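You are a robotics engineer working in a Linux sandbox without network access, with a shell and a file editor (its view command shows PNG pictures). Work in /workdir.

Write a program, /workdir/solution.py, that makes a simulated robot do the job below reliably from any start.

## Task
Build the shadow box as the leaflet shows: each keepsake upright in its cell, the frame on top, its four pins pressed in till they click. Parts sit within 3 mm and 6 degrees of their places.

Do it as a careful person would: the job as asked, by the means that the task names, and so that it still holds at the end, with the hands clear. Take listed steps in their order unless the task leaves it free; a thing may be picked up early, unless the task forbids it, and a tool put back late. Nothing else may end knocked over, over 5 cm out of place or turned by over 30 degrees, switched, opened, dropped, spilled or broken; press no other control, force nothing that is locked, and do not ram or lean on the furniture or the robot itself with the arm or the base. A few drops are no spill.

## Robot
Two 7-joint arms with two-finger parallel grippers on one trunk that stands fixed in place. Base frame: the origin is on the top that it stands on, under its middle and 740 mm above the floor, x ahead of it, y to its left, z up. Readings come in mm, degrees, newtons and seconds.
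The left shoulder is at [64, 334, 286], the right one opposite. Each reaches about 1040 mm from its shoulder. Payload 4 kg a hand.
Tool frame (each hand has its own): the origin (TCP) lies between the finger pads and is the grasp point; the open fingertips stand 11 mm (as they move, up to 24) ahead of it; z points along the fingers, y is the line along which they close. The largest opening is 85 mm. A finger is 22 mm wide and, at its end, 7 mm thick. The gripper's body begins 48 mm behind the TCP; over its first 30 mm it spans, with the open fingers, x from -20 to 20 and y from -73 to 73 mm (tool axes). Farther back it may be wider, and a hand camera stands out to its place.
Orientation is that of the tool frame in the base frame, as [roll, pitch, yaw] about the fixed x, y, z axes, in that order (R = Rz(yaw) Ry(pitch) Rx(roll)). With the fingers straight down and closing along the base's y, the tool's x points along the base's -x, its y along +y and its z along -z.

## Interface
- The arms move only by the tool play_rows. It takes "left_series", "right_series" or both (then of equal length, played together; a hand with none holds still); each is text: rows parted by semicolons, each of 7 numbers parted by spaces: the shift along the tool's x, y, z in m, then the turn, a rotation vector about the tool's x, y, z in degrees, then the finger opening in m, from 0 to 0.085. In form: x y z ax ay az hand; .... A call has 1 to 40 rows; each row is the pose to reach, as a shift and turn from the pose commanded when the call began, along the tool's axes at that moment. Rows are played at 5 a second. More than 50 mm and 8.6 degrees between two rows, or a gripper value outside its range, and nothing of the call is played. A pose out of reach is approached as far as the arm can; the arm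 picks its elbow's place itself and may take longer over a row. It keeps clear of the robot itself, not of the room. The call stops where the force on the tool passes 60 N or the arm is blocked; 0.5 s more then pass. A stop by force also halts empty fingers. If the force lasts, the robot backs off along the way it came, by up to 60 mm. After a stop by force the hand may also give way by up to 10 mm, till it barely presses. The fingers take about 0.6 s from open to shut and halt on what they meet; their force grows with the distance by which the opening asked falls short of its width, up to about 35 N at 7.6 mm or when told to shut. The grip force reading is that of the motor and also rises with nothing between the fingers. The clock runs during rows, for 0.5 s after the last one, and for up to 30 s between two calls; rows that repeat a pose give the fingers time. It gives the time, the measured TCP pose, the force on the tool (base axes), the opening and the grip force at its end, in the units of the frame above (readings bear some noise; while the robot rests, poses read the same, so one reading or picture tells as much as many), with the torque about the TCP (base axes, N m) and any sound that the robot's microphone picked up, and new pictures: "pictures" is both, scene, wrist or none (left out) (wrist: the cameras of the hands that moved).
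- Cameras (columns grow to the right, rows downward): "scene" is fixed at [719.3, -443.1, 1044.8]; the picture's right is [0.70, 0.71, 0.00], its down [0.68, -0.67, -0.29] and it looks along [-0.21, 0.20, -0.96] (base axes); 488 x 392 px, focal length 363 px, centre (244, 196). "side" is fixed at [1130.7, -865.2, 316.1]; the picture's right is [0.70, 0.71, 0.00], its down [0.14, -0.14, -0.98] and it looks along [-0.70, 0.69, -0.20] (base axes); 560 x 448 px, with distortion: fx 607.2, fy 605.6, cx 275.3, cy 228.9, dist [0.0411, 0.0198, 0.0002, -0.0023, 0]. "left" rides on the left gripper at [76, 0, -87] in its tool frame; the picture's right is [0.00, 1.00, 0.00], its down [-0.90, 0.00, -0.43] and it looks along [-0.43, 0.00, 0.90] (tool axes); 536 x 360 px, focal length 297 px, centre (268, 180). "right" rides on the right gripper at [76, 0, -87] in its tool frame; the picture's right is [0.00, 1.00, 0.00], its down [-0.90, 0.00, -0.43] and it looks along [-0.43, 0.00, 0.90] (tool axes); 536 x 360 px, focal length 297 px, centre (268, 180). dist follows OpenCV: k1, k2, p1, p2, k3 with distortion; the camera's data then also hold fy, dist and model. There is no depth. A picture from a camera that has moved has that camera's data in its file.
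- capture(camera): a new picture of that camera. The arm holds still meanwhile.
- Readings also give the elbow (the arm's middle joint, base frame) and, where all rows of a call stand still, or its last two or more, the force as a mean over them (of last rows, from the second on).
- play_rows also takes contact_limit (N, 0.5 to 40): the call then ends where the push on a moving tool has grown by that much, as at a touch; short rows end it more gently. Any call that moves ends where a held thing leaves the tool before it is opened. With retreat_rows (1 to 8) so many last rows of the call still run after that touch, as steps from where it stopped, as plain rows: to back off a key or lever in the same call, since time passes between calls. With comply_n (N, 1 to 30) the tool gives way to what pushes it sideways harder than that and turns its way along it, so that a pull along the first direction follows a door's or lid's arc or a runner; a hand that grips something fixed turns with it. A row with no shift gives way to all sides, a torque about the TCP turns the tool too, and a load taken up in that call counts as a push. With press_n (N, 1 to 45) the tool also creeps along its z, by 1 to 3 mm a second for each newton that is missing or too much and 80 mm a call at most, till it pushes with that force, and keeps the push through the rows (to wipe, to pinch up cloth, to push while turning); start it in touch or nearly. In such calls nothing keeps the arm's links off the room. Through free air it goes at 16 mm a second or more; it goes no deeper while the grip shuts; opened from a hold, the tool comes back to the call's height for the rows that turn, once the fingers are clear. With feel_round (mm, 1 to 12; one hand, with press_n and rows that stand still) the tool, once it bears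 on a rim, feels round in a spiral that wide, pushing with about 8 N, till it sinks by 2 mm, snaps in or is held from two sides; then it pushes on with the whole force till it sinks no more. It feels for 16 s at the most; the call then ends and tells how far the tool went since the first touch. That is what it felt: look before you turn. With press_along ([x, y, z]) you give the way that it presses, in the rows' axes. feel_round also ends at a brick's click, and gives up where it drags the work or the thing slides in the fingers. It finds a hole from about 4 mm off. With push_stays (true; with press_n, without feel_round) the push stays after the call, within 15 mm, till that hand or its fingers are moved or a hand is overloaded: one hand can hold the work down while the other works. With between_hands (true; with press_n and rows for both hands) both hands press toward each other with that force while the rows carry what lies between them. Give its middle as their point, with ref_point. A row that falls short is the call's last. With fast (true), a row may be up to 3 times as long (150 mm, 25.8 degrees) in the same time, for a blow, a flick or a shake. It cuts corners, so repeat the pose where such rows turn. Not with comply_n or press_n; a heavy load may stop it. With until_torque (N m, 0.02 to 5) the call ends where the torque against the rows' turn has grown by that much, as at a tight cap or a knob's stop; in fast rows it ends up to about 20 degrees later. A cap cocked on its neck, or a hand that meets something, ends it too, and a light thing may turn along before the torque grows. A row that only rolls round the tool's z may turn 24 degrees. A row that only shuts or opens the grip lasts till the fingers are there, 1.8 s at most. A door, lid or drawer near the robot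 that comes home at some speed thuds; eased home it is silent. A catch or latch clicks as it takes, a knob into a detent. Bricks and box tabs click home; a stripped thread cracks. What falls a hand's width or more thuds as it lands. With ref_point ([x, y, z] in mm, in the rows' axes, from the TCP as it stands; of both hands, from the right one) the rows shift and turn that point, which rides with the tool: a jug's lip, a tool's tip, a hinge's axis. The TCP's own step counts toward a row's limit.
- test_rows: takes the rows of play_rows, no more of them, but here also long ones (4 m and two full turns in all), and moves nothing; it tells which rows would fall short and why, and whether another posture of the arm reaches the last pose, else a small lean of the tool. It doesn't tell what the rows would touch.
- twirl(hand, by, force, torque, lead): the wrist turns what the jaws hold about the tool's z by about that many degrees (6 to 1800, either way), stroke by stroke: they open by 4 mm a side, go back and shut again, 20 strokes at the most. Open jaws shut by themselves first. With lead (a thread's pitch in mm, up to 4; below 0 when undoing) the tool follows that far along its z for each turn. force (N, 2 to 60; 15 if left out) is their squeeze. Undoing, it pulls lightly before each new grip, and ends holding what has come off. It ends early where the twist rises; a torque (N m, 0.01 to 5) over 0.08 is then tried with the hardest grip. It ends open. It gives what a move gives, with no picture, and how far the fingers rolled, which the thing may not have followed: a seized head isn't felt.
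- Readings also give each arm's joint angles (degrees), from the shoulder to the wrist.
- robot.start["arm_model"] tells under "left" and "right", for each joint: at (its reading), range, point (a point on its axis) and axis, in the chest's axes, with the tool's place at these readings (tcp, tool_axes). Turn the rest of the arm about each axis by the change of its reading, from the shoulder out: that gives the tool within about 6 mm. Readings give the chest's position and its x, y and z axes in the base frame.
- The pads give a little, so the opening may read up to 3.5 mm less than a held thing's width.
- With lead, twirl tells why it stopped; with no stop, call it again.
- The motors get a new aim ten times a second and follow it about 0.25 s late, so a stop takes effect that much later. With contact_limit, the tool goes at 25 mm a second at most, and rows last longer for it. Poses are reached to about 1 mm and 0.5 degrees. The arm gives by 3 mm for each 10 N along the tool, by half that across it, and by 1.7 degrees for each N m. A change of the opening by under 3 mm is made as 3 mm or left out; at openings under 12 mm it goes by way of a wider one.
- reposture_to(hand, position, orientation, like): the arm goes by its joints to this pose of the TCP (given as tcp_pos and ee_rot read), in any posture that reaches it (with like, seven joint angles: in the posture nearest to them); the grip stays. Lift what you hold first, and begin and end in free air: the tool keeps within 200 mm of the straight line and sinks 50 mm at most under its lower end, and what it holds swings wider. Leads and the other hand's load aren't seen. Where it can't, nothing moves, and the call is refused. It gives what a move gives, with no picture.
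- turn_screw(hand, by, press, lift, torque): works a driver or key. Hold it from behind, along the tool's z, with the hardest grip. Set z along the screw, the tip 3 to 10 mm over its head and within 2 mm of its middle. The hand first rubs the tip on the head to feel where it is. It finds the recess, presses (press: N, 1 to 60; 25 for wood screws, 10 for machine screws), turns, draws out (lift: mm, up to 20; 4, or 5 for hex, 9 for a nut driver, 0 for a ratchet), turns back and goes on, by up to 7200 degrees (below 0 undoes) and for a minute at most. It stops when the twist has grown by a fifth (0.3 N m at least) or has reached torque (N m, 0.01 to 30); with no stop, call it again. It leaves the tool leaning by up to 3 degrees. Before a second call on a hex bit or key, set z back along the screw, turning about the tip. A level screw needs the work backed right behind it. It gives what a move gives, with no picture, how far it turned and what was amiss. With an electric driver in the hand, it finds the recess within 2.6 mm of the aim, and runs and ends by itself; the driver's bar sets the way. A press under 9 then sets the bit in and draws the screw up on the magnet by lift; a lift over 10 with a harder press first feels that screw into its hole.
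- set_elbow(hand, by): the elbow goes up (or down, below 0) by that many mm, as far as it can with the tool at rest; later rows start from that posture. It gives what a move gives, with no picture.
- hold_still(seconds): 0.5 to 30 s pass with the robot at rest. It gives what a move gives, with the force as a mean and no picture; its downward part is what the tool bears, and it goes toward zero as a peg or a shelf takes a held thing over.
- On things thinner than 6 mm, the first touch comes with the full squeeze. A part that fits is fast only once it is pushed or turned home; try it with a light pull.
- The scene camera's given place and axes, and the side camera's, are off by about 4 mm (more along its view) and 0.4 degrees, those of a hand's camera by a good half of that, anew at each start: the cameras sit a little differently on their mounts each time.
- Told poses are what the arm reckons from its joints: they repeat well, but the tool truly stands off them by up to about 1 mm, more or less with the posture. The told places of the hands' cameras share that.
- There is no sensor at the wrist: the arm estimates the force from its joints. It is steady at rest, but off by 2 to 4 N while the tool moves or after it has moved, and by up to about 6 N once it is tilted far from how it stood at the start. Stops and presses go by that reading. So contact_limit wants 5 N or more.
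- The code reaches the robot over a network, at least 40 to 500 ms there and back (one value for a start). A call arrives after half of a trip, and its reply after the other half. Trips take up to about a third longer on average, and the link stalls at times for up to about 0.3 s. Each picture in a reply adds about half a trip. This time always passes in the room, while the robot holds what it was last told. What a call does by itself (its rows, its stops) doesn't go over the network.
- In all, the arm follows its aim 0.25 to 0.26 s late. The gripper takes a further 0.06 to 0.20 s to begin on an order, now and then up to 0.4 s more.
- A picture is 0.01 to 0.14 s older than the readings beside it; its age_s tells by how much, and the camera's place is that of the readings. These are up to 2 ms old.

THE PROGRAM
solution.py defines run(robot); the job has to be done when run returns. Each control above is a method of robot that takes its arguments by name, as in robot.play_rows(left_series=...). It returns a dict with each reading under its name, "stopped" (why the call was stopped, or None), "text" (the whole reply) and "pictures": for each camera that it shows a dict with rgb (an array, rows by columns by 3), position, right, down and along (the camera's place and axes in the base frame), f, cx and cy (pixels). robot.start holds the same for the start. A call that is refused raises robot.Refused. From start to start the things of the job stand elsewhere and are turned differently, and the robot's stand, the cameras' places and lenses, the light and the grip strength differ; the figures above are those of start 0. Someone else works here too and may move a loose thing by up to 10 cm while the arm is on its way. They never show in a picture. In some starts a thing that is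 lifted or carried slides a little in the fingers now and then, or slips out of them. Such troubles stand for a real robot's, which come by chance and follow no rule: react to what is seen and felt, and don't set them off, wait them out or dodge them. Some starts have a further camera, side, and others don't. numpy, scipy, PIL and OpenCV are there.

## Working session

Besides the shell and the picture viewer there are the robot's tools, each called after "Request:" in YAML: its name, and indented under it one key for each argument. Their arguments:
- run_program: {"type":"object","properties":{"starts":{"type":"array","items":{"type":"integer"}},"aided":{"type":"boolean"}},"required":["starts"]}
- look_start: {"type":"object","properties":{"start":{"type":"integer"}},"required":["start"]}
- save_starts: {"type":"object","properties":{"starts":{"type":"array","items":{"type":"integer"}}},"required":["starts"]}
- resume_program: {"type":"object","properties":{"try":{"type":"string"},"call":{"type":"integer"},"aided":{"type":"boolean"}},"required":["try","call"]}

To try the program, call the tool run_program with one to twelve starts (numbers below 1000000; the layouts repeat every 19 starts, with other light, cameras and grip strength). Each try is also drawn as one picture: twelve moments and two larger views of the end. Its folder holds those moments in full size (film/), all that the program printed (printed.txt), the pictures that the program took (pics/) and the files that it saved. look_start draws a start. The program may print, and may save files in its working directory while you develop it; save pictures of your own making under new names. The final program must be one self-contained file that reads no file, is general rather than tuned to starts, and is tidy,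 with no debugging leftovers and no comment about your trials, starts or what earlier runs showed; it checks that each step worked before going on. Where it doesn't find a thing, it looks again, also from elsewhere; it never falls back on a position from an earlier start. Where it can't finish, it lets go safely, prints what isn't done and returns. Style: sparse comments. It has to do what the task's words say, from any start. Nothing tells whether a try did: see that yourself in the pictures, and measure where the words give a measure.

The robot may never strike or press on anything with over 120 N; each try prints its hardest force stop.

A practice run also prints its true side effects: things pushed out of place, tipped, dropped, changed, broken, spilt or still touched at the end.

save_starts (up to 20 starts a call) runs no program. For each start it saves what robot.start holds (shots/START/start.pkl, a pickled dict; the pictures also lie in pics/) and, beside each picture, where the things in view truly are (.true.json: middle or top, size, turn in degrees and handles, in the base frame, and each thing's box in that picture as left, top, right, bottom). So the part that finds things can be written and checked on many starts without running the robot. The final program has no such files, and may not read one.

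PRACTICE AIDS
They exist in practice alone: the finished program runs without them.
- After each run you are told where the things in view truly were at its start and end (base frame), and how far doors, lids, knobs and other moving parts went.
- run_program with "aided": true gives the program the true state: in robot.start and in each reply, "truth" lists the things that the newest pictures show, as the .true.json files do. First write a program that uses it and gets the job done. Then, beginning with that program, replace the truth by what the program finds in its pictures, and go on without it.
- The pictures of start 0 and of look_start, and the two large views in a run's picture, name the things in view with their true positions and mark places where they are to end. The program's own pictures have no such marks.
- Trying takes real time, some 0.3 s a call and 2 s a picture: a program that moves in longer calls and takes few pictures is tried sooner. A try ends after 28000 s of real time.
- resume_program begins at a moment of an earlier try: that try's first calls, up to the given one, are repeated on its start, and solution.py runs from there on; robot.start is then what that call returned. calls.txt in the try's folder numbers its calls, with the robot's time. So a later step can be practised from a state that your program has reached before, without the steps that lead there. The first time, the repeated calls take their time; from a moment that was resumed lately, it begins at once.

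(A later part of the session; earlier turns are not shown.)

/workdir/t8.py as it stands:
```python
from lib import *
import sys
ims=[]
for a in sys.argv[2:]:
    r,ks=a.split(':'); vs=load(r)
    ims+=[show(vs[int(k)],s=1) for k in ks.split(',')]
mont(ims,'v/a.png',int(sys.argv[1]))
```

```bash
cd /workdir && sed -n 130,487p src/d_parts.py
```

```text
        """Level, unless a slope along its length suits the pictures clearly better."""
        level, sloped = (Fit(self, views, guess, [6, 6, z, .1, slope, 4], (6, 4, 3, 2, 2)) for z, slope in ((2, .1), (4, 2)))
        fit = sloped if sloped.count > 1.1 * level.count else level
        tones = np.concatenate([self.tone(colours[seen]) for colours, seen in (v.colours(apply(fit.pose, self.face)) for v in views)])
        fit.score = min(fit.share, fit.count / 80 / len(views)) * tones.sum() / 40 / max(len(tones), 30) * (tilt_of(fit.pose) < 35)
        fit.part = self
        return fit

    def upright(self, views, T):
        """Its pose as a Divider. A long one has its notches in the top edge, a short one in the bottom edge."""
        def notched(T):
            x = GROOVE_X if self.length == LONG else GROOVE_Y
            marks = [(a * x + b, 0, -z) for a, b, z in product((1, -1), range(-4, 5), (2, 4, 6, 8))]
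            return sum(view.colours(apply(T, marks))[0].std(0).sum() for view in views)

        ways = [T @ turn(z=a) @ shift(0, 13, -1.5) @ turn(-90) for a in (0, 180)]
        return T if self.on_edge else (max if self.length == LONG else min)(ways, key=notched)

    def pinches(self):
        """Grips by the edges, pressed a little onto what it lies on, that leave its middle free."""
        return [Grasp(turn(90) @ shift(x, -13, -3.8) @ pointing(yaw) @ shift(z=-fingertip(26)), 26, abs(x) / 20)
                for x, yaw in product((-55, 62, -self.length / 2 - 1, self.length / 2 + 1), (0, 180))]


def strays_in(views, box, length):
    """Fits of loose dividers at separate places, the best first."""
    fits = [part.match(views, T) for part in (Stray(length, True), Stray(length, False))
            for z in part.levels for T in search(part, views, box, z, 2., range(0, 180, 2), 4)]
    fits.sort(key=lambda fit: -fit.score)
    return [fit for k, fit in enumerate(fits) if all(apart(fit.pose, other.pose) > 40 for other in fits[:k])]


class Rack(Part):
    """The four dividers as they come, side by side."""
    tone = Divider.tone

    def outline(self, eye, reach):
        return np.vstack([edges_of(rectangle(150, 7, 0, y), 0, 4) for y in (-49.5, -16.5, 16.5, 49.5)])


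def standing_dividers(view, box):
    """Length and pose of each divider whose face shows in a slanted view."""
    strip, found, lines = Divider(140, 18), [], []
    for guess in search(strip, [view], box, RACK_TOP, 1.5, range(-90, 90, 2), 40):
        if any(abs(between(T, guess)[1]) < 7 and apart(T, guess) < 100 for T in lines):
            continue
        lines.append(guess)
        fit = max((Fit(strip, [view], guess @ shift(y=y), [1, 10, .1, .1, .1, 3]) for y in (-6, 0, 6)),
                  key=lambda f: f.count)
        s = np.arange(-160, 160, 0.5)
        green = sample(view.rgb[..., 1], view.project(apply(fit.pose, np.c_[s, 0 * s, 0 * s - 5]))[None])[0]
        dark = np.uint8(green < np.median(green[np.abs(s) < 60]) + 25)
        runs = label(cv2.morphologyEx(dark[None], cv2.MORPH_CLOSE, np.ones((1, 21)))[0])[0]
        span = s[(runs == runs[len(s) // 2]) & (runs > 0)]
        for length in (LONG, SHORT):
            if fit.share > 0.6 and abs(len(span) / 2 - length) < 8:
                whole = Fit(Divider(length, 18), [view], fit.pose @ shift(span.mean()), [3, 2, .1, .1, .1, 1], (4, 2, 2))
                if whole.share > 0.7 and all(apart(whole.pose, T) > 10 for _, T in found):
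                    found.append((length, whole.pose))
    return found


class Tile(Painted):
    """Origin in the middle of the plate's top, y toward the top of the keepsake.

    Each hold gives the way the jaws close (0 along x, 90 along y), the grip's middle in x and y,
    the keepsake's width there and the fingertips' height over the plate. The first is the firmest.
    Squeeze is how far under that width the jaws are sent; it is small for brittle keepsakes.
    """
    bodies = [prism(rectangle(54, 46), -2.5, 0)]
    give, heel = [2, 2, 1.5, 3, 3, 3], 0.
    slides = [shift(x, 0, 18 + z) @ turn(y=a) @ shift(z=-18) for x, z, a in product((0, -5, 5), (0, 5), (0, -12, 12))]

    def __init__(self, name, colour, height, holds, shape, faces, squeeze=9.):
        self.name, self.colour, self.squeeze = name, colour, squeeze
        self.grasps = []
        for (rank, (way, x, y, width, tip)), flip, lean in product(enumerate(holds), (0, 180), range(-40, 41, 10)):
            over = max(tip, 1 + 8 * abs(np.sin(np.radians(lean))))
            G = (shift(x, y, over) @ pointing(90 + way + flip) @ shift(self.heel * np.sign(lean))
                 @ turn(y=lean) @ shift(z=-fingertip(width)))
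            self.grasps.append(Grasp(G, width, rank + (lean / 20) ** 2))
        self.blocks = [prism(np.array(shape, float), 0, height)]
        self.probes = [(paint, lifted(inside(polygon), z)) for paint, z, polygon in faces]

    def outline(self, eye, reach):
        return silhouette(self.bodies[0], eye)

    def likest(self, views, poses):
        """The likeness and the pose that suits the keepsake's colours best, allowing for a small shift."""
        def likeness(T):
            return max(self.likeness(views, T @ shift(x, y)) for x, y in np.vstack([(0, 0), disc(1.7, sides=6)]))

        return max(((likeness(T), T) for T in poses), key=lambda way: way[0])

    def both_ways(self, T):
        return [T, T @ turn(z=180)]

    def nearest(self, T, other):
        """Of the poses that look the same as T, the one nearest to the other."""
        return T

    def match(self, views, guess, slack):
        fit = Fit(self, views, guess, slack)
        fit.likeness, fit.pose = self.likest(views, self.both_ways(fit.pose))
        fit.score = fit.likeness * min(fit.share, fit.count / (30 * len(views)))
        return fit

    def spot(self, view, box, levels, size, slack):
        """Matches in the box, starting from level poses at the given heights."""
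        guesses = [T for z in levels for T in search(self, [view], box, z, size, range(0, 180, 6), 2)]
        return [self.match([view], T @ turn(z=a), slack) for T in guesses for a in (0, 90)]

    def in_cell(self, view, cell):
        """Likeness and pose of the tile, flat on the cell's floor or leaning on one of its walls."""
        sides = [(turn(z=90 * k), 27 if k % 2 else 23) for k in range(4)]
        strips = [apply(cell @ R, [(x, y - half, 0) for x, y in product((-19, -16, -13, 13, 16, 19), (2.5, 3.5, 4.5))])
                  for R, half in sides]
        colours = np.array([np.median(view.colours(strip)[0], 0) for strip in strips]) / SHADE
        bare = alike(colours, CASE.floor) - alike(colours, self.colour)
        R, half = sides[bare.argmax()]
        poses = [cell @ R @ shift(0, half + 1.5, 2 * half * np.sin(np.radians(a)) - 2.5) @ turn(a) @ shift(0, -half, 2.5) @ inv(R)
                 for a in (26, 34)] if bare.max() > 0.2 else [cell]
        likeness, T = self.likest([view], [way for T in poses for way in self.both_ways(T)])
        return likeness * (np.median(colours.sum(1)) < 2.2 * sum(self.colour)), T


class Compass(Tile):
    glare = (0, 25, 55, 100, 140)


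class Spool(Tile):
    """It has no top, its wood looks much like the board, and the grip has to take in both of its thin flanges."""
    heel = 6.5

    def match(self, views, guess, slack):
        fit = super().match(views, guess, slack)
        fit.score **= 2
        return fit

    def nearest(self, T, other):
        return min(self.both_ways(T), key=lambda way: norm(between(other, way)[3:]))

    def in_cell(self, view, cell):
        """The bare floor passes for its wood, but not for its pale plate."""
        likeness, T = super().in_cell(view, cell)
        plate = view.colours(apply(T, edges_of(rectangle(42, 34), 0, 4)[:, :3]))[0]
        return likeness * (np.mean(plate[:, 2] > 0.57 * plate[:, 0]) > 0.3), T


def fouling(cell, tool, opening):
    """How far the tool, in the case's axes, must rise for its fingers to clear the walls round the cell."""
    corners = apply(tool, finger_corners(opening))
    over_wall = corners[(np.abs(corners[:, :2] - cell[:2, 3]) > [27.2, 23.2]).any(1)]
    tops = np.where((np.abs(over_wall[:, :2]) > [86, 74]).any(1), 0, WALL - RIM)
    return max(0, (tops - over_wall[:, 2]).max() + 0.5)


def entry(cell, toward, height, tilt):
    """A tile with one corner dipped, shifted toward the cell's outer corner and so high over the dividers."""
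    x, y = np.where(cell[:2, 3] < 0, -1, 1)
    corner = shift(27 * x, 23 * y, -2.5)
    return (at_height(cell, WALL - RIM + 2.5 + height) @ shift(x * toward, y * toward)
            @ corner @ turn(-y * tilt, x * tilt) @ inv(corner))


class Board(Part):
    """The board that the tiles come on, with the bar for the pins; origin in the middle of its top."""
    body = prism(rectangle(250, 284), -BOARD_TOP, 0)
    tone = Case.tone

    def outline(self, eye, reach):
        return silhouette(self.body, eye, 6)


class Frame(Painted):
    """Origin in the middle of the top face. Under the rails, a lip of 3 mm fits into the case."""
    colour, give = (88, 50, 33), [2, 2, 1, 2, 2, 1]
    rails = [(0, 79, 198, 16), (0, -79, 198, 16), (91, 0, 16, 174), (-91, 0, 16, 174)]
    bodies = [prism(rectangle(width, height, x, y), -12, 0) for x, y, width, height in rails]
    holes = np.vstack([edges_of(disc(2.65, x, y, 12), 0, 9, -1) for x, y in HOLES])

    def __init__(self):
        self.grasps = [Grasp(turn(z=90 * k) @ shift(0, 91 if k % 2 else 79, -8) @ turn(z=flip) @ shift(-12)
                             @ pointing(0, 18) @ shift(z=-fingertip(16)), 16, k % 2)
                       for k, flip in product(range(4), (0, 180))]
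        self.probes = [(self.colour, side) for side in np.array_split(edges_of(rectangle(183, 159), 0, 4)[:, :3], 8)]

    def outline(self, eye, reach):
        edges = silhouette(np.vstack(self.bodies), eye, 4)
        return np.vstack([edges, self.holes]) if reach < 4 else edges

    def match(self, view, guess, slack):
        """Level, unless a tilt suits the picture clearly better."""
        level = Fit(self, [view], levelled(guess, guess[2, 3]), np.multiply(slack, [1, 1, 1, .1, .1, 1]))
        fit = max(level, Fit(self, [view], guess, slack), key=lambda f: f.count * (1.1 if f is level else 1))
        fit.score = fit.share * self.likeness([view], fit.pose) * min(1, fit.count / 80)
        return fit

    def near(self, view, guess):
        """The best match round a guess; the case's edges lie close beside the frame's."""
        fits = [self.match(view, guess @ shift(x, y), [3, 3, 2, 1.5, 1.5, 2]) for x, y in [(0, 0), *disc(5, sides=8)]]
        return max(fits, key=lambda f: f.score)

    def spot(self, view, box, levels):
        guesses = [T for z in levels for T in search(self, [view], box, z, 3., range(0, 180, 2))]
        return max((self.match(view, T, [6, 6, 3, 1, 1, 4]) for T in guesses), key=lambda f: f.score)


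class Hole(Painted):
    """One of the frame's holes."""
    colour = Frame.colour

    def outline(self, eye, reach):
        return edges_of(disc(2.65), 0, 9, -1)


def lathed(*rings):
    return np.vstack([lifted(disc(radius, sides=20), z) for radius, z in rings])


class Pin(Part):
    """Origin under the middle of the head, z toward its dome. Of a standing pin only the head shows."""
    contrast, give = 5., [.7, .4, .5, 1, 2, .1]
    slides = [shift(0.8 * s, 0, 18 + 0.6 * s) @ turn(y=a) @ shift(z=-18) for s, a in product((0, -4, 4), (0, -12, 12))]
    head = lathed((6.5, 0), (6.5, 9.5), (5.2, 11), (2.5, 12))
    shaft = lathed((1.9, 0), (1.9, -16), (1.3, -18), (0.5, -19))

    def __init__(self, standing):
        self.standing = standing
        self.bodies = [self.head] if standing else [self.head, self.shaft]

    def outline(self, eye, reach):
        head = silhouette(self.head, eye, 1.5)
        if self.standing:
            return head
        return np.vstack([beside(head, self.shaft, eye), beside(silhouette(self.shaft, eye, 0.8), self.head, eye)])

    def tone(self, rgb):
        return np.minimum(0.55 * rgb[..., 1] - rgb[..., 2], 18)

    def overlap(self, view, brass, T):
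        """How well the pin at this pose covers the brass that shows round it."""
        drawn, near = np.zeros((2, *brass.shape), np.uint8)
        for body in self.bodies:
            cv2.fillConvexPoly(drawn, np.int32(16 * cv2.convexHull(np.float32(view.project(apply(T, body))))), 1, shift=4)
        cv2.fillConvexPoly(near, view.hull(T[:3, 3] + prism(disc(20), -6, 6)), 1)
        return (drawn & brass).sum() / max(((drawn & view.free) | (near & brass)).sum(), 1)


def heading_of(pin):
    return np.degrees(np.arctan2(-pin[1, 2], -pin[0, 2]))


def lying(point, heading):
    """Pose of a pin with the middle of its head at the point and its tip toward the heading; x is up."""
    return flat(*point, heading) @ turn(y=-90) @ shift(z=-5.5)


def upended(point):
    return shift(*point) @ turn(180) @ shift(z=-5.5)


def pin_grasp(pin, place, lean, width, cost):
    """The fingertips just over a place on the ground, where the pin has this pose."""
    tips = raised(place, 0.4 + 8 * abs(np.sin(np.radians(lean))))
    return Grasp(inv(pin) @ tips @ pointing(0, lean) @ shift(z=-fingertip(width)), width, cost)


def grasps_round(pin, leans):
    return [pin_grasp(pin, turn(z=yaw), lean, 13, abs(lean) / 15) for yaw, lean in product(range(0, 360, 30), leans)]


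def grasps_to_insert():
    """Of a lying pin, leaning toward its tip."""
    return [pin_grasp(lying((0, 0, 6.5), 0), shift(along), -22, 13, abs(along) / 3) for along in (0, -2, 2, 4)]


def grasps_to_shift(yaws):
    """Of a lying pin, at these yaws to it and square to it. A pin taken askew turns as the fingers shut."""
    pin, grasps = lying((0, 0, 6.5), 0), []
    for yaw, quarter in product([0, 25, -25, *yaws], range(0, 360, 90)):
        span = apply(turn(z=-yaw - quarter) @ pin, np.vstack(LYING.bodies))[:, 1]
        width, askew = np.ptp(span), min(3, abs(wrap(yaw, 90)) / 8)
        for aside, lean in product((0, 3, -3, 6, -6) + (8, -8) * int(width < 24), range(-30, 31, 10)):
            place = turn(z=yaw + quarter) @ shift(aside, span.min() + width / 2)
            grasps.append(pin_grasp(pin, place, lean, width, (width - 13) / 6 + askew + abs(aside) / 4 + abs(lean) / 10))
    return grasps


def on_leaflet(point):
    return point[0] > 330 and point[1] > 70


def brass_in(view):
    brass = np.uint8(LYING.tone(view.rgb * view.gain) > 6)
    return cv2.morphologyEx(brass, cv2.MORPH_CLOSE, np.ones((3, 3))) & view.free


def pins_in(view, box, level, least):
    """Fits in the box that score at least so much, the best first; level gives the height of what is under a point."""
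    brass = brass_in(view)
    depth = cv2.distanceTransform(brass, cv2.DIST_L2, 5)
    blobs, count = label(brass)
    found = []
    for row, column in maximum_position(cv2.GaussianBlur(depth, (0, 0), 1.5), blobs, range(1, count + 1)):
        uv = np.array([column, row])
        low, high = view.point_at(uv, level(view.point_at(uv, 12)) + 6.5), view.point_at(uv, BAR_TOP + 6)
        radius = depth[row, column] * apply(inv(view.pose), low)[2] / view.f
        if not (2.8 < radius < 11 and box[0] < low[0] < box[1] and box[2] < low[1] < box[3]) or on_leaflet(low):
            continue
        guess = max((lying(low, heading) for heading in range(0, 360, 15)), key=lambda T: LYING.overlap(view, brass, T))
        ways, fits = [("lying", LYING, guess), ("upended", LYING, upended(low))], []
        if abs(level(high) - BAR_TOP) < 1:
            ways.append(("standing", STANDING, shift(*high[:2], BAR_TOP)))
        for stance, pin, T in ways:
            fit = Fit(pin, [view], T, [.3, 3, 3, 10, 1, .1] if stance == "lying" else [3, 3, .3, .1, .1, .1], (4, 3, 2, 2))
            fit.stance, fit.part = stance, pin
            fit.score = pin.overlap(view, brass, fit.pose) - 0.06 * (stance == "upended")
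            fits.append(fit)
        found.append(max(fits, key=lambda f: f.score))
    return sorted((fit for fit in found if fit.score > least), key=lambda f: -f.score)


def star_point(k):
    a = np.radians(90 + 72 * k + np.array([-25, 0, 25]))
    return np.c_[np.cos(a), np.sin(a)] * [[8], [15], [8]]


WHITE, RED, BLACK = (185, 172, 158), (135, 32, 28), (22, 19, 17)
TILES = [
    Tile("lighthouse", (34, 48, 90), 19.5, [(0, 0, -8, 19, 1), (90, 0, -0.3, 39.5, 4)], [(-9.5, -20), (9.5, -20), (7.7, 10), (0, 19.5), (-7.7, 10)],
         [(WHITE, 18.5, rectangle(8, 6, 0, -16.5)), (RED, 18, rectangle(8, 6, 0, -9.5)),
          (WHITE, 17.3, rectangle(8, 6, 0, -2.4)), (RED, 16.7, rectangle(8, 6, 0, 5)),
          (BLACK, 14, rectangle(5, 6, 0, 13))], squeeze=1.6),
    Tile("star", (84, 51, 94), 15.5, [(0, 0, 3, 28.5, 7), (90, 0, 1.4, 27.1, 7)], [star_point(k)[1] for k in range(5)],
         [((205, 160, 40), 15.5, star_point(k)) for k in range(5)], squeeze=2.2),
    Tile("boat", (31, 79, 72), 16.5, [(0, 0, -6, 25.6, 8), (90, -1.5, 0.4, 33.3, 8)], [(-9, -16.3), (9, -16.3), (12.8, -8), (-2.8, 17), (-12.8, -8)],
         [(WHITE, 16.5, [(-10, -8), (11, -8), (-2.8, 17)]), ((58, 35, 23), 16.5, rectangle(18, 8, 0, -12))]),
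    Compass("compass", (31, 29, 26), 14.5, [(0, 0, 0, 26, 6), (90, 0, 2.5, 31, 3.5)], np.vstack([disc(13), rectangle(6, 5, 0, 15.5)]),
         [((205, 192, 165), 14.5, rectangle(4, 9, -6, 0)), ((205, 192, 165), 14.5, rectangle(4, 9, 6, 0)),
          ((150, 28, 24), 14.5, [(-2.8, 0.3), (2.8, 0.3), (0, 8)]), ((105, 63, 7), 10, rectangle(5, 5, 0, 15.7)),
          ((32, 40, 62), 14.5, [(2.8, -0.3), (-2.8, -0.3), (0, -8)])]),
    Tile("heart", (195, 103, 116), 16.5, [(0, 0, 3, 26, 8), (90, 0, -1, 26, 8)],
         [(0, -14), (13, 2), (12, 9), (7, 12), (-7, 12), (-12, 9), (-13, 2)],
         [((165, 42, 38), 16.5, polygon) for polygon in (disc(3, 9, 8), disc(3, -9, 8), [(0, -14), (4, -8), (-4, -8)])]),
    Tile("bottle", (161, 122, 29), 18.5, [(0, 0, -4, 18, 1), (90, 0, -0.5, 39, 4)], [(-9, -20), (9, -20), (9, 4), (4.3, 19), (-4.3, 19), (-9, 4)],
         [((42, 76, 46), 17, rectangle(10, 20, 0, -8)), ((131, 88, 47), 13, rectangle(6, 4.5, 0, 16.5)),
          ((42, 76, 46), 17, rectangle(10, 5, 0, -16))]),
    Tile("house", (42, 73, 30), 17.5, [(0, 0, 1, 26, 8), (90, 0, 0.3, 30.7, 8)], [(-10, -15), (10, -15), (13, 3), (0, 15.7), (-13, 3)],
         [(RED, 17.5, [(-13, 3), (13, 3), (0, 15.7)]), (WHITE, 17.5, rectangle(20, 7, 0, -0.5)),
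          ((40, 56, 106), 17.5, rectangle(5.5, 11, 0, -9.5))]),
    Tile("photo", (142, 59, 21), 15.5, [(90, 0, 0, 24, 7), (0, 0, 0, 38, 7)], rectangle(38, 24),
         [((50, 78, 40), 15.5, rectangle(34, 4, 0, -8.7)), ((85, 112, 140), 15.5, rectangle(18, 4.5, 7, 8)),
          ((58, 60, 66), 15.5, rectangle(22, 5, 0, -4.5))]),
    Spool("spool", (190, 172, 158), 21.5, [(0, 0, 0, 24, 1), (90, 0, 0, 24, 1)], disc(12),
          [((205, 172, 123), 21.5, disc(4.5, x, y)) for x, y in disc(7, sides=4)], squeeze=2.),
]
CASE, BOARD, RACK, FRAME, HOLE, LYING, STANDING = Case(), Board(), Rack(), Frame(), Hole(), Pin(False), Pin(True)
```

```bash
cd /workdir && cat src/b_arm.py; cat dev.py; cat exp.py
```

```text
# ---------------------------------------------------------------- arms

WRIST = 309.5
HAND = np.array([[70, 0, -100, 34], [-30, 0, -100, 26], [0, 0, -80, 40], [0, 0, -140, 45], [0, 0, -220, 46], [0, 0, -WRIST, 56]])
GUARD = np.vstack([HAND, [[0, 30, -40, 45], [0, -30, -40, 45], [0, 0, -100, 55], [0, 0, -220, 55]]])
LUG = [(-54, y, -83) for y in (-24, -12, 0, 12, 24)]
PARKED = {"left": shift(330, 230, 380) @ pointing(180), "right": shift(230, -680, 350) @ pointing(110)}
READY = {"left": shift(330, -80, 330) @ pointing(120), "right": shift(330, -180, 330) @ pointing(180, 20)}
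ALOFT = 190.


class Chain:
    """Kinematics of one arm, from the model that the robot gives at the start."""

    def __init__(self, start, side):
        model = start["arm_model"][side]
        chest = pose(start["chest position"], np.array(start["chest axes"]).T)
        self.zero = np.array(model["at"])
        self.low, self.high = np.array(model["range"]).T
        self.points = apply(chest, model["point"])
        self.axes = unit(np.array(model["axis"]) @ chest[:3, :3].T)
        self.tool = chest @ pose(model["tcp"], np.array(model["tool_axes"]).T)

    def forward(self, q):
        turns = Rotation.from_rotvec(self.axes * np.radians(q - self.zero)[:, None]).as_matrix()
        T, points, axes = np.eye(4), [], []
        for point, axis, R in zip(self.points, self.axes, turns):
            points.append(apply(T, point))
            axes.append(T[:3, :3] @ axis)
            T = T @ pose(point - R @ point, R)
        return T @ self.tool, np.array(points), np.array(axes)

    def bearing(self, T):
        wrist = apply(T, (0, 0, -WRIST)) - self.points[0]
        return np.degrees(np.arctan2(wrist[1], wrist[0]))

    def inverse(self, T, swivel=0.):
        """Joint angles with the elbow up and the third joint at swivel, or None."""
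        if not 240 < norm(apply(T, (0, 0, -WRIST)) - self.points[1]) < 734:
            return None
        q = np.array([self.bearing(T) * self.axes[0, 2], 30, swivel, 90, 0, 60, 0])
        q[6] = between(self.forward(q)[0], T)[5]
        free = [0, 1, 3, 4, 5, 6]
        for _ in range(40):
            here, points, axes = self.forward(q)
            error = np.r_[(T - here)[:3, 3] / 300, Rotation.from_matrix((T @ inv(here))[:3, :3]).as_rotvec()]
            if np.abs(error).max() < 2e-3:
                return wrap(q)
            J = np.c_[np.cross(axes, here[:3, 3] - points) / 300, axes].T[:, free]
            d = np.linalg.solve(J.T @ J + 1e-4 * np.eye(6), J.T @ error)
            q[free] += np.degrees(d) * min(1, 0.5 / np.abs(d).max())
        return None

    def strain(self, T):
        """0 for an easy pose, more near a joint's end or a singular wrist, inf out of reach."""
        q = self.inverse(T)
        if q is None or not (14 < q[3] < 141 and 2 < q[5] < 112 and abs(q[4]) < 110 and abs(q[6]) < 168):
            return np.inf
        return (max(0, q[3] - 130) + max(0, 35 - q[3]) / 2 + max(0, 20 - q[5])
                + max(0, abs(q[6]) - 150) / 2 + max(0, abs(q[4]) - 45) / 5) / 10


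class Arm:
    def __init__(self, robot, side):
        self.robot, self.side = robot, side
        self.chain = Chain(robot.start, side)
        self.read(robot.start)
        self.aim = self.at
        self.opening, self.bulky = min(85., self.width), False
        self.mount = inv(self.at) @ camera_pose(robot.start["pictures"][side])
        self.correction = np.eye(4)
        self.gain = np.ones(3, np.float32)

    def read(self, reply):
        side = self.side
        self.reply = reply
        axes = Rotation.from_euler("xyz", reply[side + "_ee_rot"], degrees=True).as_matrix()
        self.at = pose(reply[side + "_tcp_pos"], axes)
        self.width = reply[side + "_grip_width"]
        self.force = np.array(reply[side + "_force"])
        self.moment = np.array(reply[side + "_moment"])
        self.q = np.array(reply[side + "_joint angles"])
        self.elbow = np.array(reply[side + "_elbow"])

    def rows(self, way):
        return {self.side + "_series": "; ".join(
            " ".join(f"{v:.6f}" for v in [*between(self.aim, T) / [1e3, 1e3, 1e3, 1, 1, 1], opening / 1e3])
            for T, opening in way)}

    def play(self, poses, opening=None, **options):
        """One row for each pose. True if the last one was reached."""
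        self.opening = self.opening if opening is None else float(np.clip(opening, 0, 85))
        alarms = 0
        while poses:
            part, poses = poses[:40], poses[40:]
            self.read(self.robot.play_rows(**self.rows([(T, self.opening) for T in part]), **options))
            stopped = self.reply["stopped"] or ""
            row = int((re.findall(r"row (\d+)", stopped) or [len(part)])[0])
            if "left the tool" in stopped:
                self.aim, alarms = self.at, alarms + 1
                if not self.holds() or alarms > 3:
                    raise Setback("it slipped out of the fingers")
                poses = self.line(part[row - 1]) + part[row:] + poses
            elif "on the row's line" in stopped:
                A, B = ([self.aim] + part)[row - 1:row + 1]
                way = between(A, B)
                self.aim = A @ step(way * (between(A, self.at)[:3] @ way[:3]) / max(way[:3] @ way[:3], 1e-3))
                return False
            elif stopped or "out of reach" in self.reply["text"]:
                self.aim = self.at
                return False
            else:
                self.aim = part[-1]
        return True

    def holds(self):
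        return self.width > self.opening + 0.55

    def bumped(self):
        stopped = self.reply["stopped"]
        return bool(stopped) and "robot's body" not in stopped

    def line(self, goal, start=None, stride=30., swing=7.):
        start = self.aim if start is None else start
        d = between(start, goal)
        n = max(1, int(np.ceil(max(norm(d[:3]) / stride, norm(d[3:]) / swing))))
        return [start @ step(d * k / n) for k in range(1, n + 1)]

    def move(self, goal, opening=None, stride=30., **options):
        return self.play(self.line(goal, stride=stride), opening, **options)

    def through(self, goals, stride, swing, **options):
        way = []
        for goal in goals:
            way += self.line(goal, way[-1] if way else None, stride, swing)
        return self.play(way, **options)

    def grip(self, opening):
        self.play([self.aim] * 3, opening)
        return self.width

    def route(self, goal, height, start=None, q=None):
        """Up, across and down, turning the way that keeps the last joint in its range.

        A bulky load is kept level; otherwise the wrist takes the shortest way.
        """
        start, q = (self.aim, self.q) if start is None else (start, q)
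        A, B = (at_height(T, max(height, T[2, 3])) for T in (start, goal))
        target = self.chain.inverse(goal)
        yaws = [yaw_of(T @ DOWN) for T in (A, B)]
        leans = [between(pointing(yaw), T) if self.bulky else between(np.eye(4), T @ inv(pointing(yaw)))
                 for T, yaw in zip((A, B), yaws)]
        spin = wrap(yaws[1] - yaws[0])
        if target is not None and abs(target[6]) < 170:
            sense = self.chain.axes[0, 2]
            expected = sense * (target[[0, 4, 6]].sum() - q[[0, 4, 6]].sum() + 0.7 * q[2])
            spin += 360 * round((expected - spin) / 360)
        n = int(np.ceil(max(1, norm((B - A)[:3, 3]) / 38, (abs(spin) + norm((leans[1] - leans[0])[3:])) / 8)))
        across = []
        for t in np.arange(1, n + 1) / n:
            lean, upright = turn(*(leans[0] * (1 - t) + leans[1] * t)[3:]), pointing(yaws[0] + spin * t)
            across.append(shift(*(A * (1 - t) + B * t)[:3, 3]) @ (upright @ lean if self.bulky else lean @ upright))
        up = self.line(A, start) if A[2, 3] > start[2, 3] + 1 else []
        return up + across + (self.line(goal, B) if B[2, 3] > goal[2, 3] + 1 else [])

    def rise(self, z, stride=30.):
        """Straight up or, where that is out of reach, slanting homeward."""
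        if self.aim[2, 3] < z - 1 and not self.move(at_height(self.aim, z), stride=stride) and not self.bumped():
            home = (READY[self.side] - self.aim)[:3, 3]
            self.move(shift(*(home * (z - self.aim[2, 3]) / home[2])) @ self.aim, stride=stride)
        return self.aim[2, 3] > z - 3

    def lift_elbow(self):
        shoulder = self.chain.points[1]
        axis = unit(apply(self.at, (0, 0, -WRIST)) - shoulder)
        out = self.elbow - shoulder - axis * (axis @ (self.elbow - shoulder))
        if norm(out) * norm(axis[:2]) - out[2] > 22:
            log('  elbow', self.side, self.q)
            self.read(self.robot.set_elbow(hand=self.side, by=300))

    def travel(self, goal, height=0., opening=None, exactly=True):
        """By rows where they get there, else by the joints, high over the bench.

        The rows go in stages, as the elbow sinks while the hand turns.
        """
        def arrives(way):
            for first in range(0, len(way), 12):
                stage = self.line(way[first], stride=40, swing=8.3) + way[first + 1:first + 12]
                reached = self.play(stage, opening)
                if self.bumped() or norm(between(self.aim, stage[-1])) > 20:
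                    return False
                self.lift_elbow()
            return reached or not exactly or self.move(goal)

        there = arrives(self.route(goal, height))
        if not there and not self.bumped() and self.rise(ALOFT):
            log('  by the joints', self.side, self.q)
            high = at_height(goal, max(goal[2, 3], ALOFT))
            vias = (shift(*(t * (READY[self.side] - high)[:3, 3])) @ high for t in (0, 0.3, 0.6, 1))
            self.reposture(next((T for T in vias if self.chain.strain(T) < np.inf), READY[self.side]))
            there = arrives(self.route(goal, max(height, goal[2, 3] + 20)))
        if not there:
            raise Setback(self.reply["stopped"] or f"the {self.side} hand did not get where it was sent")
        self.aim = self.aim @ step(0.25 * between(self.aim, self.at))

    def detour(self, goals, height, opening):
        """Asks the robot about the way to these poses: 0 if it is free, 2 if it takes another posture, else inf."""
        way, start, q = [], self.aim, self.q
        for goal in goals:
            way += self.route(goal, height, start, q)[-2::-4][::-1] + [goal]
            start, q = goal, self.chain.inverse(goal)
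        text = self.robot.test_rows(**self.rows([(T, opening) for T in way[:40]]))["text"]
        log('  test_rows', text[:200]) if "every row is in reach" not in text else None
        if "every row is in reach" in text:
            return 0
        return 2 if "another posture" in text and "would meet" not in text else np.inf

    def reposture(self, goal):
        q = self.chain.inverse(goal)
        angles = Rotation.from_matrix(goal[:3, :3]).as_euler("xyz", degrees=True)
        self.read(self.robot.reposture_to(hand=self.side, position=goal[:3, 3].tolist(),
                                          orientation=angles.tolist(), like=q.tolist()))
        self.aim = self.at if self.reply["stopped"] else goal

    def look(self):
        picture = self.robot.capture(camera=self.side)["pictures"][self.side]
        return View(picture, self)

    def camera_on(self, point, distance, axes, row=130):
        """Tool pose with these axes that shows the point in the given row of the picture."""
        seen = apply(self.mount, unit(np.array([0, (row - 180) / 297, 1])) * distance)
        return shift(*(np.asarray(point) - apply(axes, seen))) @ axes


# ---- dev
import pickle, sys, traceback
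np.set_printoptions(precision=2, suppress=True, linewidth=200, legacy='1.25')
def info(T): return np.round([*T[:3, 3], yaw_of(T), tilt_of(T)], 1)
def log(*a): open('log.txt', 'a').write(' '.join(f'{x:.2f}' if isinstance(x, (float, np.floating)) else str(x) for x in a) + '\n')
_look = Arm.look
NV = [0]
def _kept(self):
    view = _look(self)
    f = sys._getframe(1)
    name = f.f_code.co_name
    if name in ('look_at', 'hover', 'scan'): name = f.f_back.f_code.co_name + '/' + name
    name = f'{NV[0]} {name}'
    log(f'    #{name}', self.side[0], 'call', getattr(self.robot, 'n', 0)); NV[0] += 1
    pickle.dump(dict(name=name, rgb=view.rgb.astype(np.uint8), told=view.told, f=view.f, side=self.side,
        mount=self.mount, corr=self.correction, width=self.width, gain=self.gain), open('views.pkl', 'ab'))
    return view
Arm.look = _kept
_read = Arm.read
def _traced(self, reply):
    _read(self, reply)
    extra = [l for l in reply['text'].split('\n') if l.split(':')[0].replace('left_', '').replace('right_', '') not in
             ('time', 'tcp_pos', 'ee_rot', 'force', 'moment', 'grip_width', 'grip_force', 'joint angles', 'elbow', 'chest position', 'chest axes', 'stops so far', 'mean force') and 'joints allow' not in l]
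    open('trace.txt', 'a').write(f"{getattr(self.robot, 'n', 0)} {reply['time']} {self.side} at {self.at[:3,3]} rot {reply[self.side+'_ee_rot']} q {self.q} F {self.force} w {self.width} {extra}\n")
Arm.read = _traced
def st(a, n=''):
    r = a.reply
    log('  ', n, 'at', a.at[:3, 3], 'err', between(a.aim, a.at).round(1), 'F', a.force, 'w', a.width, (r['stopped'] or '')[:70], [l[:90] for l in r['text'].split('\n') if 'reach' in l or 'sound' in l or 'hear' in l] or '')
class Counting:
    """dev: counts calls so that checkpoints can be resumed"""
    def __init__(self, robot, n=0): self.r, self.n = robot, n
    def __getattr__(self, k):
        v = getattr(self.r, k)
        if k in ('start', 'Refused'): return v
        def f(**kw):
            self.n += 1
            return v(**kw)
        return f
def checkpoint(job, name):
    d = dict(job.__dict__); d['left'], d['right'] = dict(job.left.__dict__), dict(job.right.__dict__); d['working'] = job.working.side
    d['views'], d['loose'] = {}, []
    d.pop('top'); d.pop('robot')
    for s in ('left', 'right'): d[s].pop('reply'); d[s].pop('chain'); d[s].pop('robot')
    pickle.dump((job.robot.n, d), open(f'cp_{name}.pkl', 'wb')); log('    cp', name, 'call', job.robot.n)
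def restore(robot, run, name):
    import glob
    n, d = pickle.load(open(glob.glob(f'/workdir/runs/{run}*/cp_{name}.pkl')[0], 'rb'))
    job = Job.__new__(Job); job.filled = CELLS[:max(0, 14 - name)]; job.lost = []; job.__dict__.update(d); job.robot = Counting(robot, n)
    for s in ('left', 'right'):
        a = Arm.__new__(Arm); a.__dict__.update(d[s]); a.robot = job.robot; a.chain = Chain(robot.start, s); a.reply = robot.start; setattr(job, s, a)
    job.working = getattr(job, d['working']); job.views = {}
    job.top = FRAME if job.height > RIM else CASE
    return job
def resume(robot, run, left, count=99):
    job = restore(robot, run, left)
    work(job, job.steps()[-left:][:count])
_run = run
def run(robot):
    try: _run(Counting(robot))
    except Exception as e: log('SETBACK CRASH', traceback.format_exc()); print('CRASH', repr(e)[:100])

def run(robot):
    robot = Counting(robot, 156)
    arm = Arm.__new__(Arm); arm.robot, arm.side = robot, 'left'; arm.read(robot.r.start); arm.aim = arm.at; arm.opening = 31
    base = arm.aim
    for dz in (2.5, 1.5, 0.5, -0.5, -1.5, -2.5):
        arm.move(raised(base, dz), stride=1)
        out = [f'dz {dz} z {arm.at[2,3]:.1f} Fz {arm.force[2]:.1f}']
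        for o in (21.2, 18, 21.2, 17.4, 24):
            try: arm.grip(o)
            except Setback: out.append('LEFT')
            out.append(f"{arm.width}{'*' if 'crack' in arm.reply['text'] else ''}")
        print(*out)
```

```bash
cd /workdir && sed -n 440,490p runs/093_start118/log.txt | cut -c1-260; echo ------; sed -n 440,475p runs/093_start120/log.txt | cut -c1-260
```

```text
  plan right 0.79 0.00 13
    #97 look_at_pin/look_at r call 662
  close [('lying', 303.8, -212.3, 14.6, 152, 0.87)]
  plan right 0.79 0.00 13
    #98 take_pin r call 667
  two views [-0.54  0.09  0.1   0.36 -0.84 -0.  ] 0.83
   gripped at [ 317.6 -219.7   34.7] err [ 0.4 -0.1 -1.5  0.2  0.2  0.3] F [ 1.4 -1.1  3.4] w 12.80  
  elbow right [-56.2  60.7 -33.   90.9 -13.9  80.4 120.7]
    #99 insert_pin/hover r call 676
  in hand [-1.17 -0.17  0.18  0.99  0.13  0.  ] 0.91 47.30 12.80
  hole [0.28 1.62] 1.00 11.00
   peck 5.7 at [ 415.  -398.7   76. ] err [ 0.3  0.2  0.   0.1  0.2 -0. ] F [-0.3  0.4  1.4] w 12.80  
   in 8.6 at [ 415.3 -398.7   73.1] err [ 4.1  0.4 -1.5  0.2  0.6 -0.1] F [-2.  -0.4 10. ] w 12.80  
  elbow right [ 24.   32.3  54.8 117.7 -40.   55.8 -70.9]
    #100 press_pin/hover r call 688
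  case moved [ 0.04  0.02 -0.4   0.57] 1.00 51.00 [0.1  0.2  0.07]
   pressed 4.5 at [ 410.4 -378.1   87.6] err [ 0.2  0.3 -0.5  0.2  0.1  0.3] F [-0.2  0.9  0.6] w 0.00  
   pressed 4.5 at [ 410.5 -378.1   87.6] err [-0.   0.4 -0.5  0.2  0.1  0.3] F [-0.1  0.7  0.6] w 0.00  
   pressed 1.2 at [ 410.7 -378.6   84.3] err [-0.2 -0.  -0.2  0.2  0.1  0.3] F [0.1 1.6 0.8] w 0.00  
   pressed -1.5 at [ 409.8 -378.5   81.6] err [ 0.4 -0.1 -0.5  0.2  0.1  0.3] F [0.2 1.3 0.7] w 0.00  
   pressed -4.9 at [ 411.1 -378.5   78.2] err [-0.1 -0.7 -0.1  0.2  0.1  0.3] F [-0.7  1.  -0.1] w 0.00  
   pressed -7.8 at [ 409.9 -378.    75.3] err [ 0.1 -0.3 -0.2  0.2  0.1  0.3] F [0.8 1.9 0.6] w 0.00  
SETBACK a pin it is not in its hole 
   recover at [ 410.4 -378.6  113.3] err [ 0.  -0.2 -0.2  0.2  0.1  0.3] F [ 0.8 -0.3 -1.6] w 0.00  
STEP a pin 1446.80
    #101 pin_views/scan r call 703
board [ 248.9 -175.4    7.9    0.1    0. ] 0.99 152.00
pins [('lying', 440.0, 66.0, 7.0, 170, 0.42)]
  plan right 5.58 0.00 13
    #102 look_at_pin/look_at r call 708
  close []
    #103 pin_views/scan r call 713
pins []
    #104 pin_views/scan l call 719
pins []
    #105 pin_views/scan l call 722
pins []
    #106 pin_views/scan r call 728
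pins []
    #107 pin_views/scan r call 731
pins []
pins []
pins []
pins []
pins []
pins []
pins []
    #108 look_at_case/look_at r call 733
  case moved [ 0.22 -0.56  0.5   0.06] 0.90 83.98 [0.11 0.06 0.06]
pins [('lying', 493.0, -250.0, 42.0, -121, 0.6)]
  plan right 0.78 0.00 13
------
  plan right 6.93 0.67 13
    #92 take_pin r call 620
  two views [-0.74 -0.22  0.1   1.4   1.01  0.  ] 0.85
   in the way at [399.  -16.3  28.9] err [ 0.3 -0.6 -0.1 -0.1 -0.1 -0. ] F [ 0.8 -1.4  0.2] w 18.00 stopped in row 6 (right hand): the force on the tool changed by as muc 
   gripped at [399.5 -17.2  29. ] err [ 0.3  0.4 -0.2 -0.1 -0.1 -0. ] F [ 0.7 -1.4  0.1] w 12.40  
    #93 insert_pin/hover r call 627
  in hand [ 0.15  1.56 -0.19  2.42  1.08 -0.  ] 0.93 37.00 12.40
  hole [-0.82  0.31] 1.00 10.00
   peck 6.4 at [ 661.5 -276.7   78.4] err [-0.3 -0.6  0.3 -0.   0.1  0.1] F [ 1.8 -3.  -2.2] w 4.90  
   in 12.9 at [ 662.7 -276.6   71.9] err [ 0.1  0.5 -0.1  0.1  0.1  0. ] F [ 2.  -0.9 -2.5] w 4.90  
  elbow right [ 24.6  52.7  38.7  67.  -32.1  70.6  -4.7]
    #94 press_pin/hover r call 638
  case moved [-0.21 -1.3   0.45 -0.12] 1.00 39.00 [0.11 0.19 0.09]
   pressed 3.9 at [ 657.5 -256.4   87.9] err [ 0.   0.3  0.1 -0.2  0.1 -0.2] F [ 1.8 -2.   1.6] w 0.00  
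   pressed 4.1 at [ 657.6 -256.4   88.1] err [-0.4  0.  -0.1 -0.1  0.1 -0.2] F [ 1.9 -1.9  1.4] w 0.00  
   pressed 0.8 at [ 657.9 -257.2   84.8] err [-0.2  0.4  0.2 -0.1  0.1 -0.2] F [ 0.3 -0.1  2.5] w 0.00  
   pressed -2.0 at [ 657.7 -256.2   82. ] err [-0.2  0.2 -0.  -0.2  0.1 -0.2] F [ 0.3 -2.8 -0.3] w 0.00  
   pressed -5.1 at [ 658.5 -257.2   78.9] err [ 0.8  0.2  0.1 -0.1  0.1 -0.2] F [ 0.5 -3.4  1.3] w 0.00  
   pressed -7.5 at [ 657.5 -256.5   76.5] err [ 0.5 -0.3 -0.5 -0.1  0.1 -0.2] F [ 2.  -3.   1.2] w 0.00  
SETBACK a pin it is not in its hole 
   recover at [ 657.8 -257.1  114.5] err [ 0.5  0.6 -0.5 -0.1  0.2 -0.2] F [ 1.7 -2.4  1.3] w 0.00  
STEP a pin 1185.90
    #95 pin_views/scan r call 651
board [ 296.9 -177.     7.8   -0.3    0. ] 0.97 153.00
pins [('lying', 190.0, -66.0, 15.0, 96, 0.42)]
  plan left 7.62 2.62 13.65
    #96 look_at_pin/look_at l call 658
  close [('lying', 191.3, -60.9, 14.4, -98, 0.86)]
  plan left 11.47 6.47 31.13
    #97 take_pin l call 663
  two views [ 0.76 -0.19 -0.1   0.54  0.49  0.  ] 0.80
   gripped at [181.9 -64.2  33.9] err [ 0.2 -0.1 -0.2  0.   0.  -0.1] F [0.6 0.4 0. ] w 31.10  
   laid at [ 353.3 -124.5   33.9] err [-0.4 -0.  -0.7  0.2  0.1 -0.1] F [1.7 0.5 1.1] w 31.10  
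  plan right 0.40 0.00 13
    #98 look_at_pin/look_at r call 679
  close [('lying', 353.1, -133.2, 14.6, 152, 0.89)]
```

```bash
cd /workdir && rm -f v/a.png; python3 t8.py 2 093_start118:98,99,100,108 && sed -n '/^67[0-9] /p;/^68[0-9] /p' runs/093_start118/trace.txt | cut -c1-330; cat runs/093_start118/printed.txt | tail -20
```

```text
670 1389.5 right at [ 317.6 -219.7   34.7] rot [-179.9, 21.8, -28.2] q [  8.6  37.8   0.1 122.7 -20.9  39.1 -18.2] F [ 1.4 -1.1  3.4] w 12.8 []
671 1391.3 right at [ 316.6 -219.2   50.1] rot [-179.8, 21.9, -28.1] q [  9.   35.4   0.5 122.5 -20.3  41.6 -19.1] F [ 1.6  0.9 -0.6] w 12.8 []
672 1394.7 right at [ 353.  -287.2  120. ] rot [-144.0, 4.9, 22.8] q [-26.3  34.7 -13.  113.9 -21.   60.1  50.2] F [-0.4  1.1  0.9] w 12.8 []
673 1398.0 right at [ 401.  -377.5  120.4] rot [-148.9, -56.8, 69.4] q [-56.2  60.7 -33.   90.9 -13.9  80.4 120.7] F [-0.9  0.2 -0.7] w 12.8 []
674 1399.7 right at [ 401.3 -377.1  120.8] rot [-149.0, -56.7, 69.6] q [-44.4  55.8 -12.2  91.5 -26.5  85.5 134.6] F [-0.7 -0.4  0.6] w 12.8 ['right hand out of reach, approached as far as the arm can: row 1']
675 1401.5 right at [ 414.  -399.1   96.1] rot [-179.2, -68.7, 102.5] q [-49.8  65.5 -17.8  83.2 -23.8  89.6 150. ] F [-1.  -1.3 -0.2] w 12.8 []
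677 1403.4 right at [ 414.8 -399.2   86.8] rot [-176.2, -68.9, 99.7] q [-49.4  66.9 -17.4  82.2 -23.6  89.7 149.3] F [-0.7 -0.5  0. ] w 12.8 []
678 1406.3 right at [ 415.  -398.7   76. ] rot [-176.3, -68.9, 99.8] q [-49.3  68.1 -17.3  81.9 -23.3  88.9 149.8] F [-0.3  0.4  1.4] w 12.8 []
679 1408.1 right at [ 415.3 -398.7   73.1] rot [-176.4, -69.3, 100.0] q [-49.3  68.8 -17.4  81.4 -23.3  89.2 149.9] F [-2.  -0.4 10. ] w 12.8 []
680 1410.1 right at [ 415.3 -398.8   73.2] rot [-176.4, -69.4, 100.0] q [-49.3  68.9 -17.5  81.3 -23.2  89.3 149.8] F [-0.9  0.2  1.5] w 21.6 []
681 1411.9 right at [ 415.1 -398.7   94.4] rot [-176.2, -68.8, 99.8] q [-49.6  66.1 -18.   82.5 -23.5  90.  148.7] F [ 0.6 -0.7 -0.7] w 21.6 []
682 1413.5 right at [ 414.8 -399.   120.5] rot [-176.5, -68.7, 100.1] q [-50.1  63.1 -18.7  83.3 -23.9  91.5 147.3] F [ 0.1 -0.9 -1. ] w 0.0 ['heard: thud, thud']
683 1416.7 right at [ 413.2 -393.1  120.8] rot [-132.2, -9.6, 22.1] q [-32.2  46.7   5.3  95.6 -32.5  81.5  81.5] F [ 0.  1. -1.] w 0.0 []
684 1419.9 right at [ 411.6 -386.5  120.3] rot [-166.0, 25.3, -46.3] q [ -8.2  36.1  28.6 107.3 -37.5  69.5   8.5] F [ 0.4  0.3 -0.2] w 0.0 []
685 1423.2 right at [ 410.3 -380.3  120.1] rot [173.8, 5.4, -125.6] q [ 24.   32.3  54.8 117.7 -40.   55.8 -70.9] F [ 0.5  1.2 -1.8] w 0.0 []
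686 1425.2 right at [ 410.  -380.4  120. ] rot [173.8, 5.6, -125.5] q [  5.7  25.6  27.6 117.2 -25.6  47.5 -86.5] F [-0.8  1.6 -1.1] w 0.0 ['right hand out of reach, approached as far as the arm can: row 1']
687 1427.0 right at [ 409.8 -377.4  120.2] rot [179.8, 0.1, -157.2] q [  22.1   25.3   40.3  120.6  -24.6   42.3 -123.1] F [-0.2  1.5  0.5] w 0.0 []
689 1429.1 right at [ 409.9 -378.3   99.8] rot [-179.8, -0.1, -156.6] q [  20.5   27.8   38.2  121.9  -27.1   38.7 -120.5] F [-0.2  1.6  0.9] w 0.0 []
the star: it slipped out of the fingers
a pin: it is not in its hole
a pin: no loose pin is to be seen
a pin: no loose pin is to be seen
a pin: no loose pin is to be seen
a pin: no loose pin is to be seen
a pin: no loose pin is to be seen
a pin: no loose pin is to be seen
a pin: no loose pin is to be seen
Not done: a pin
```

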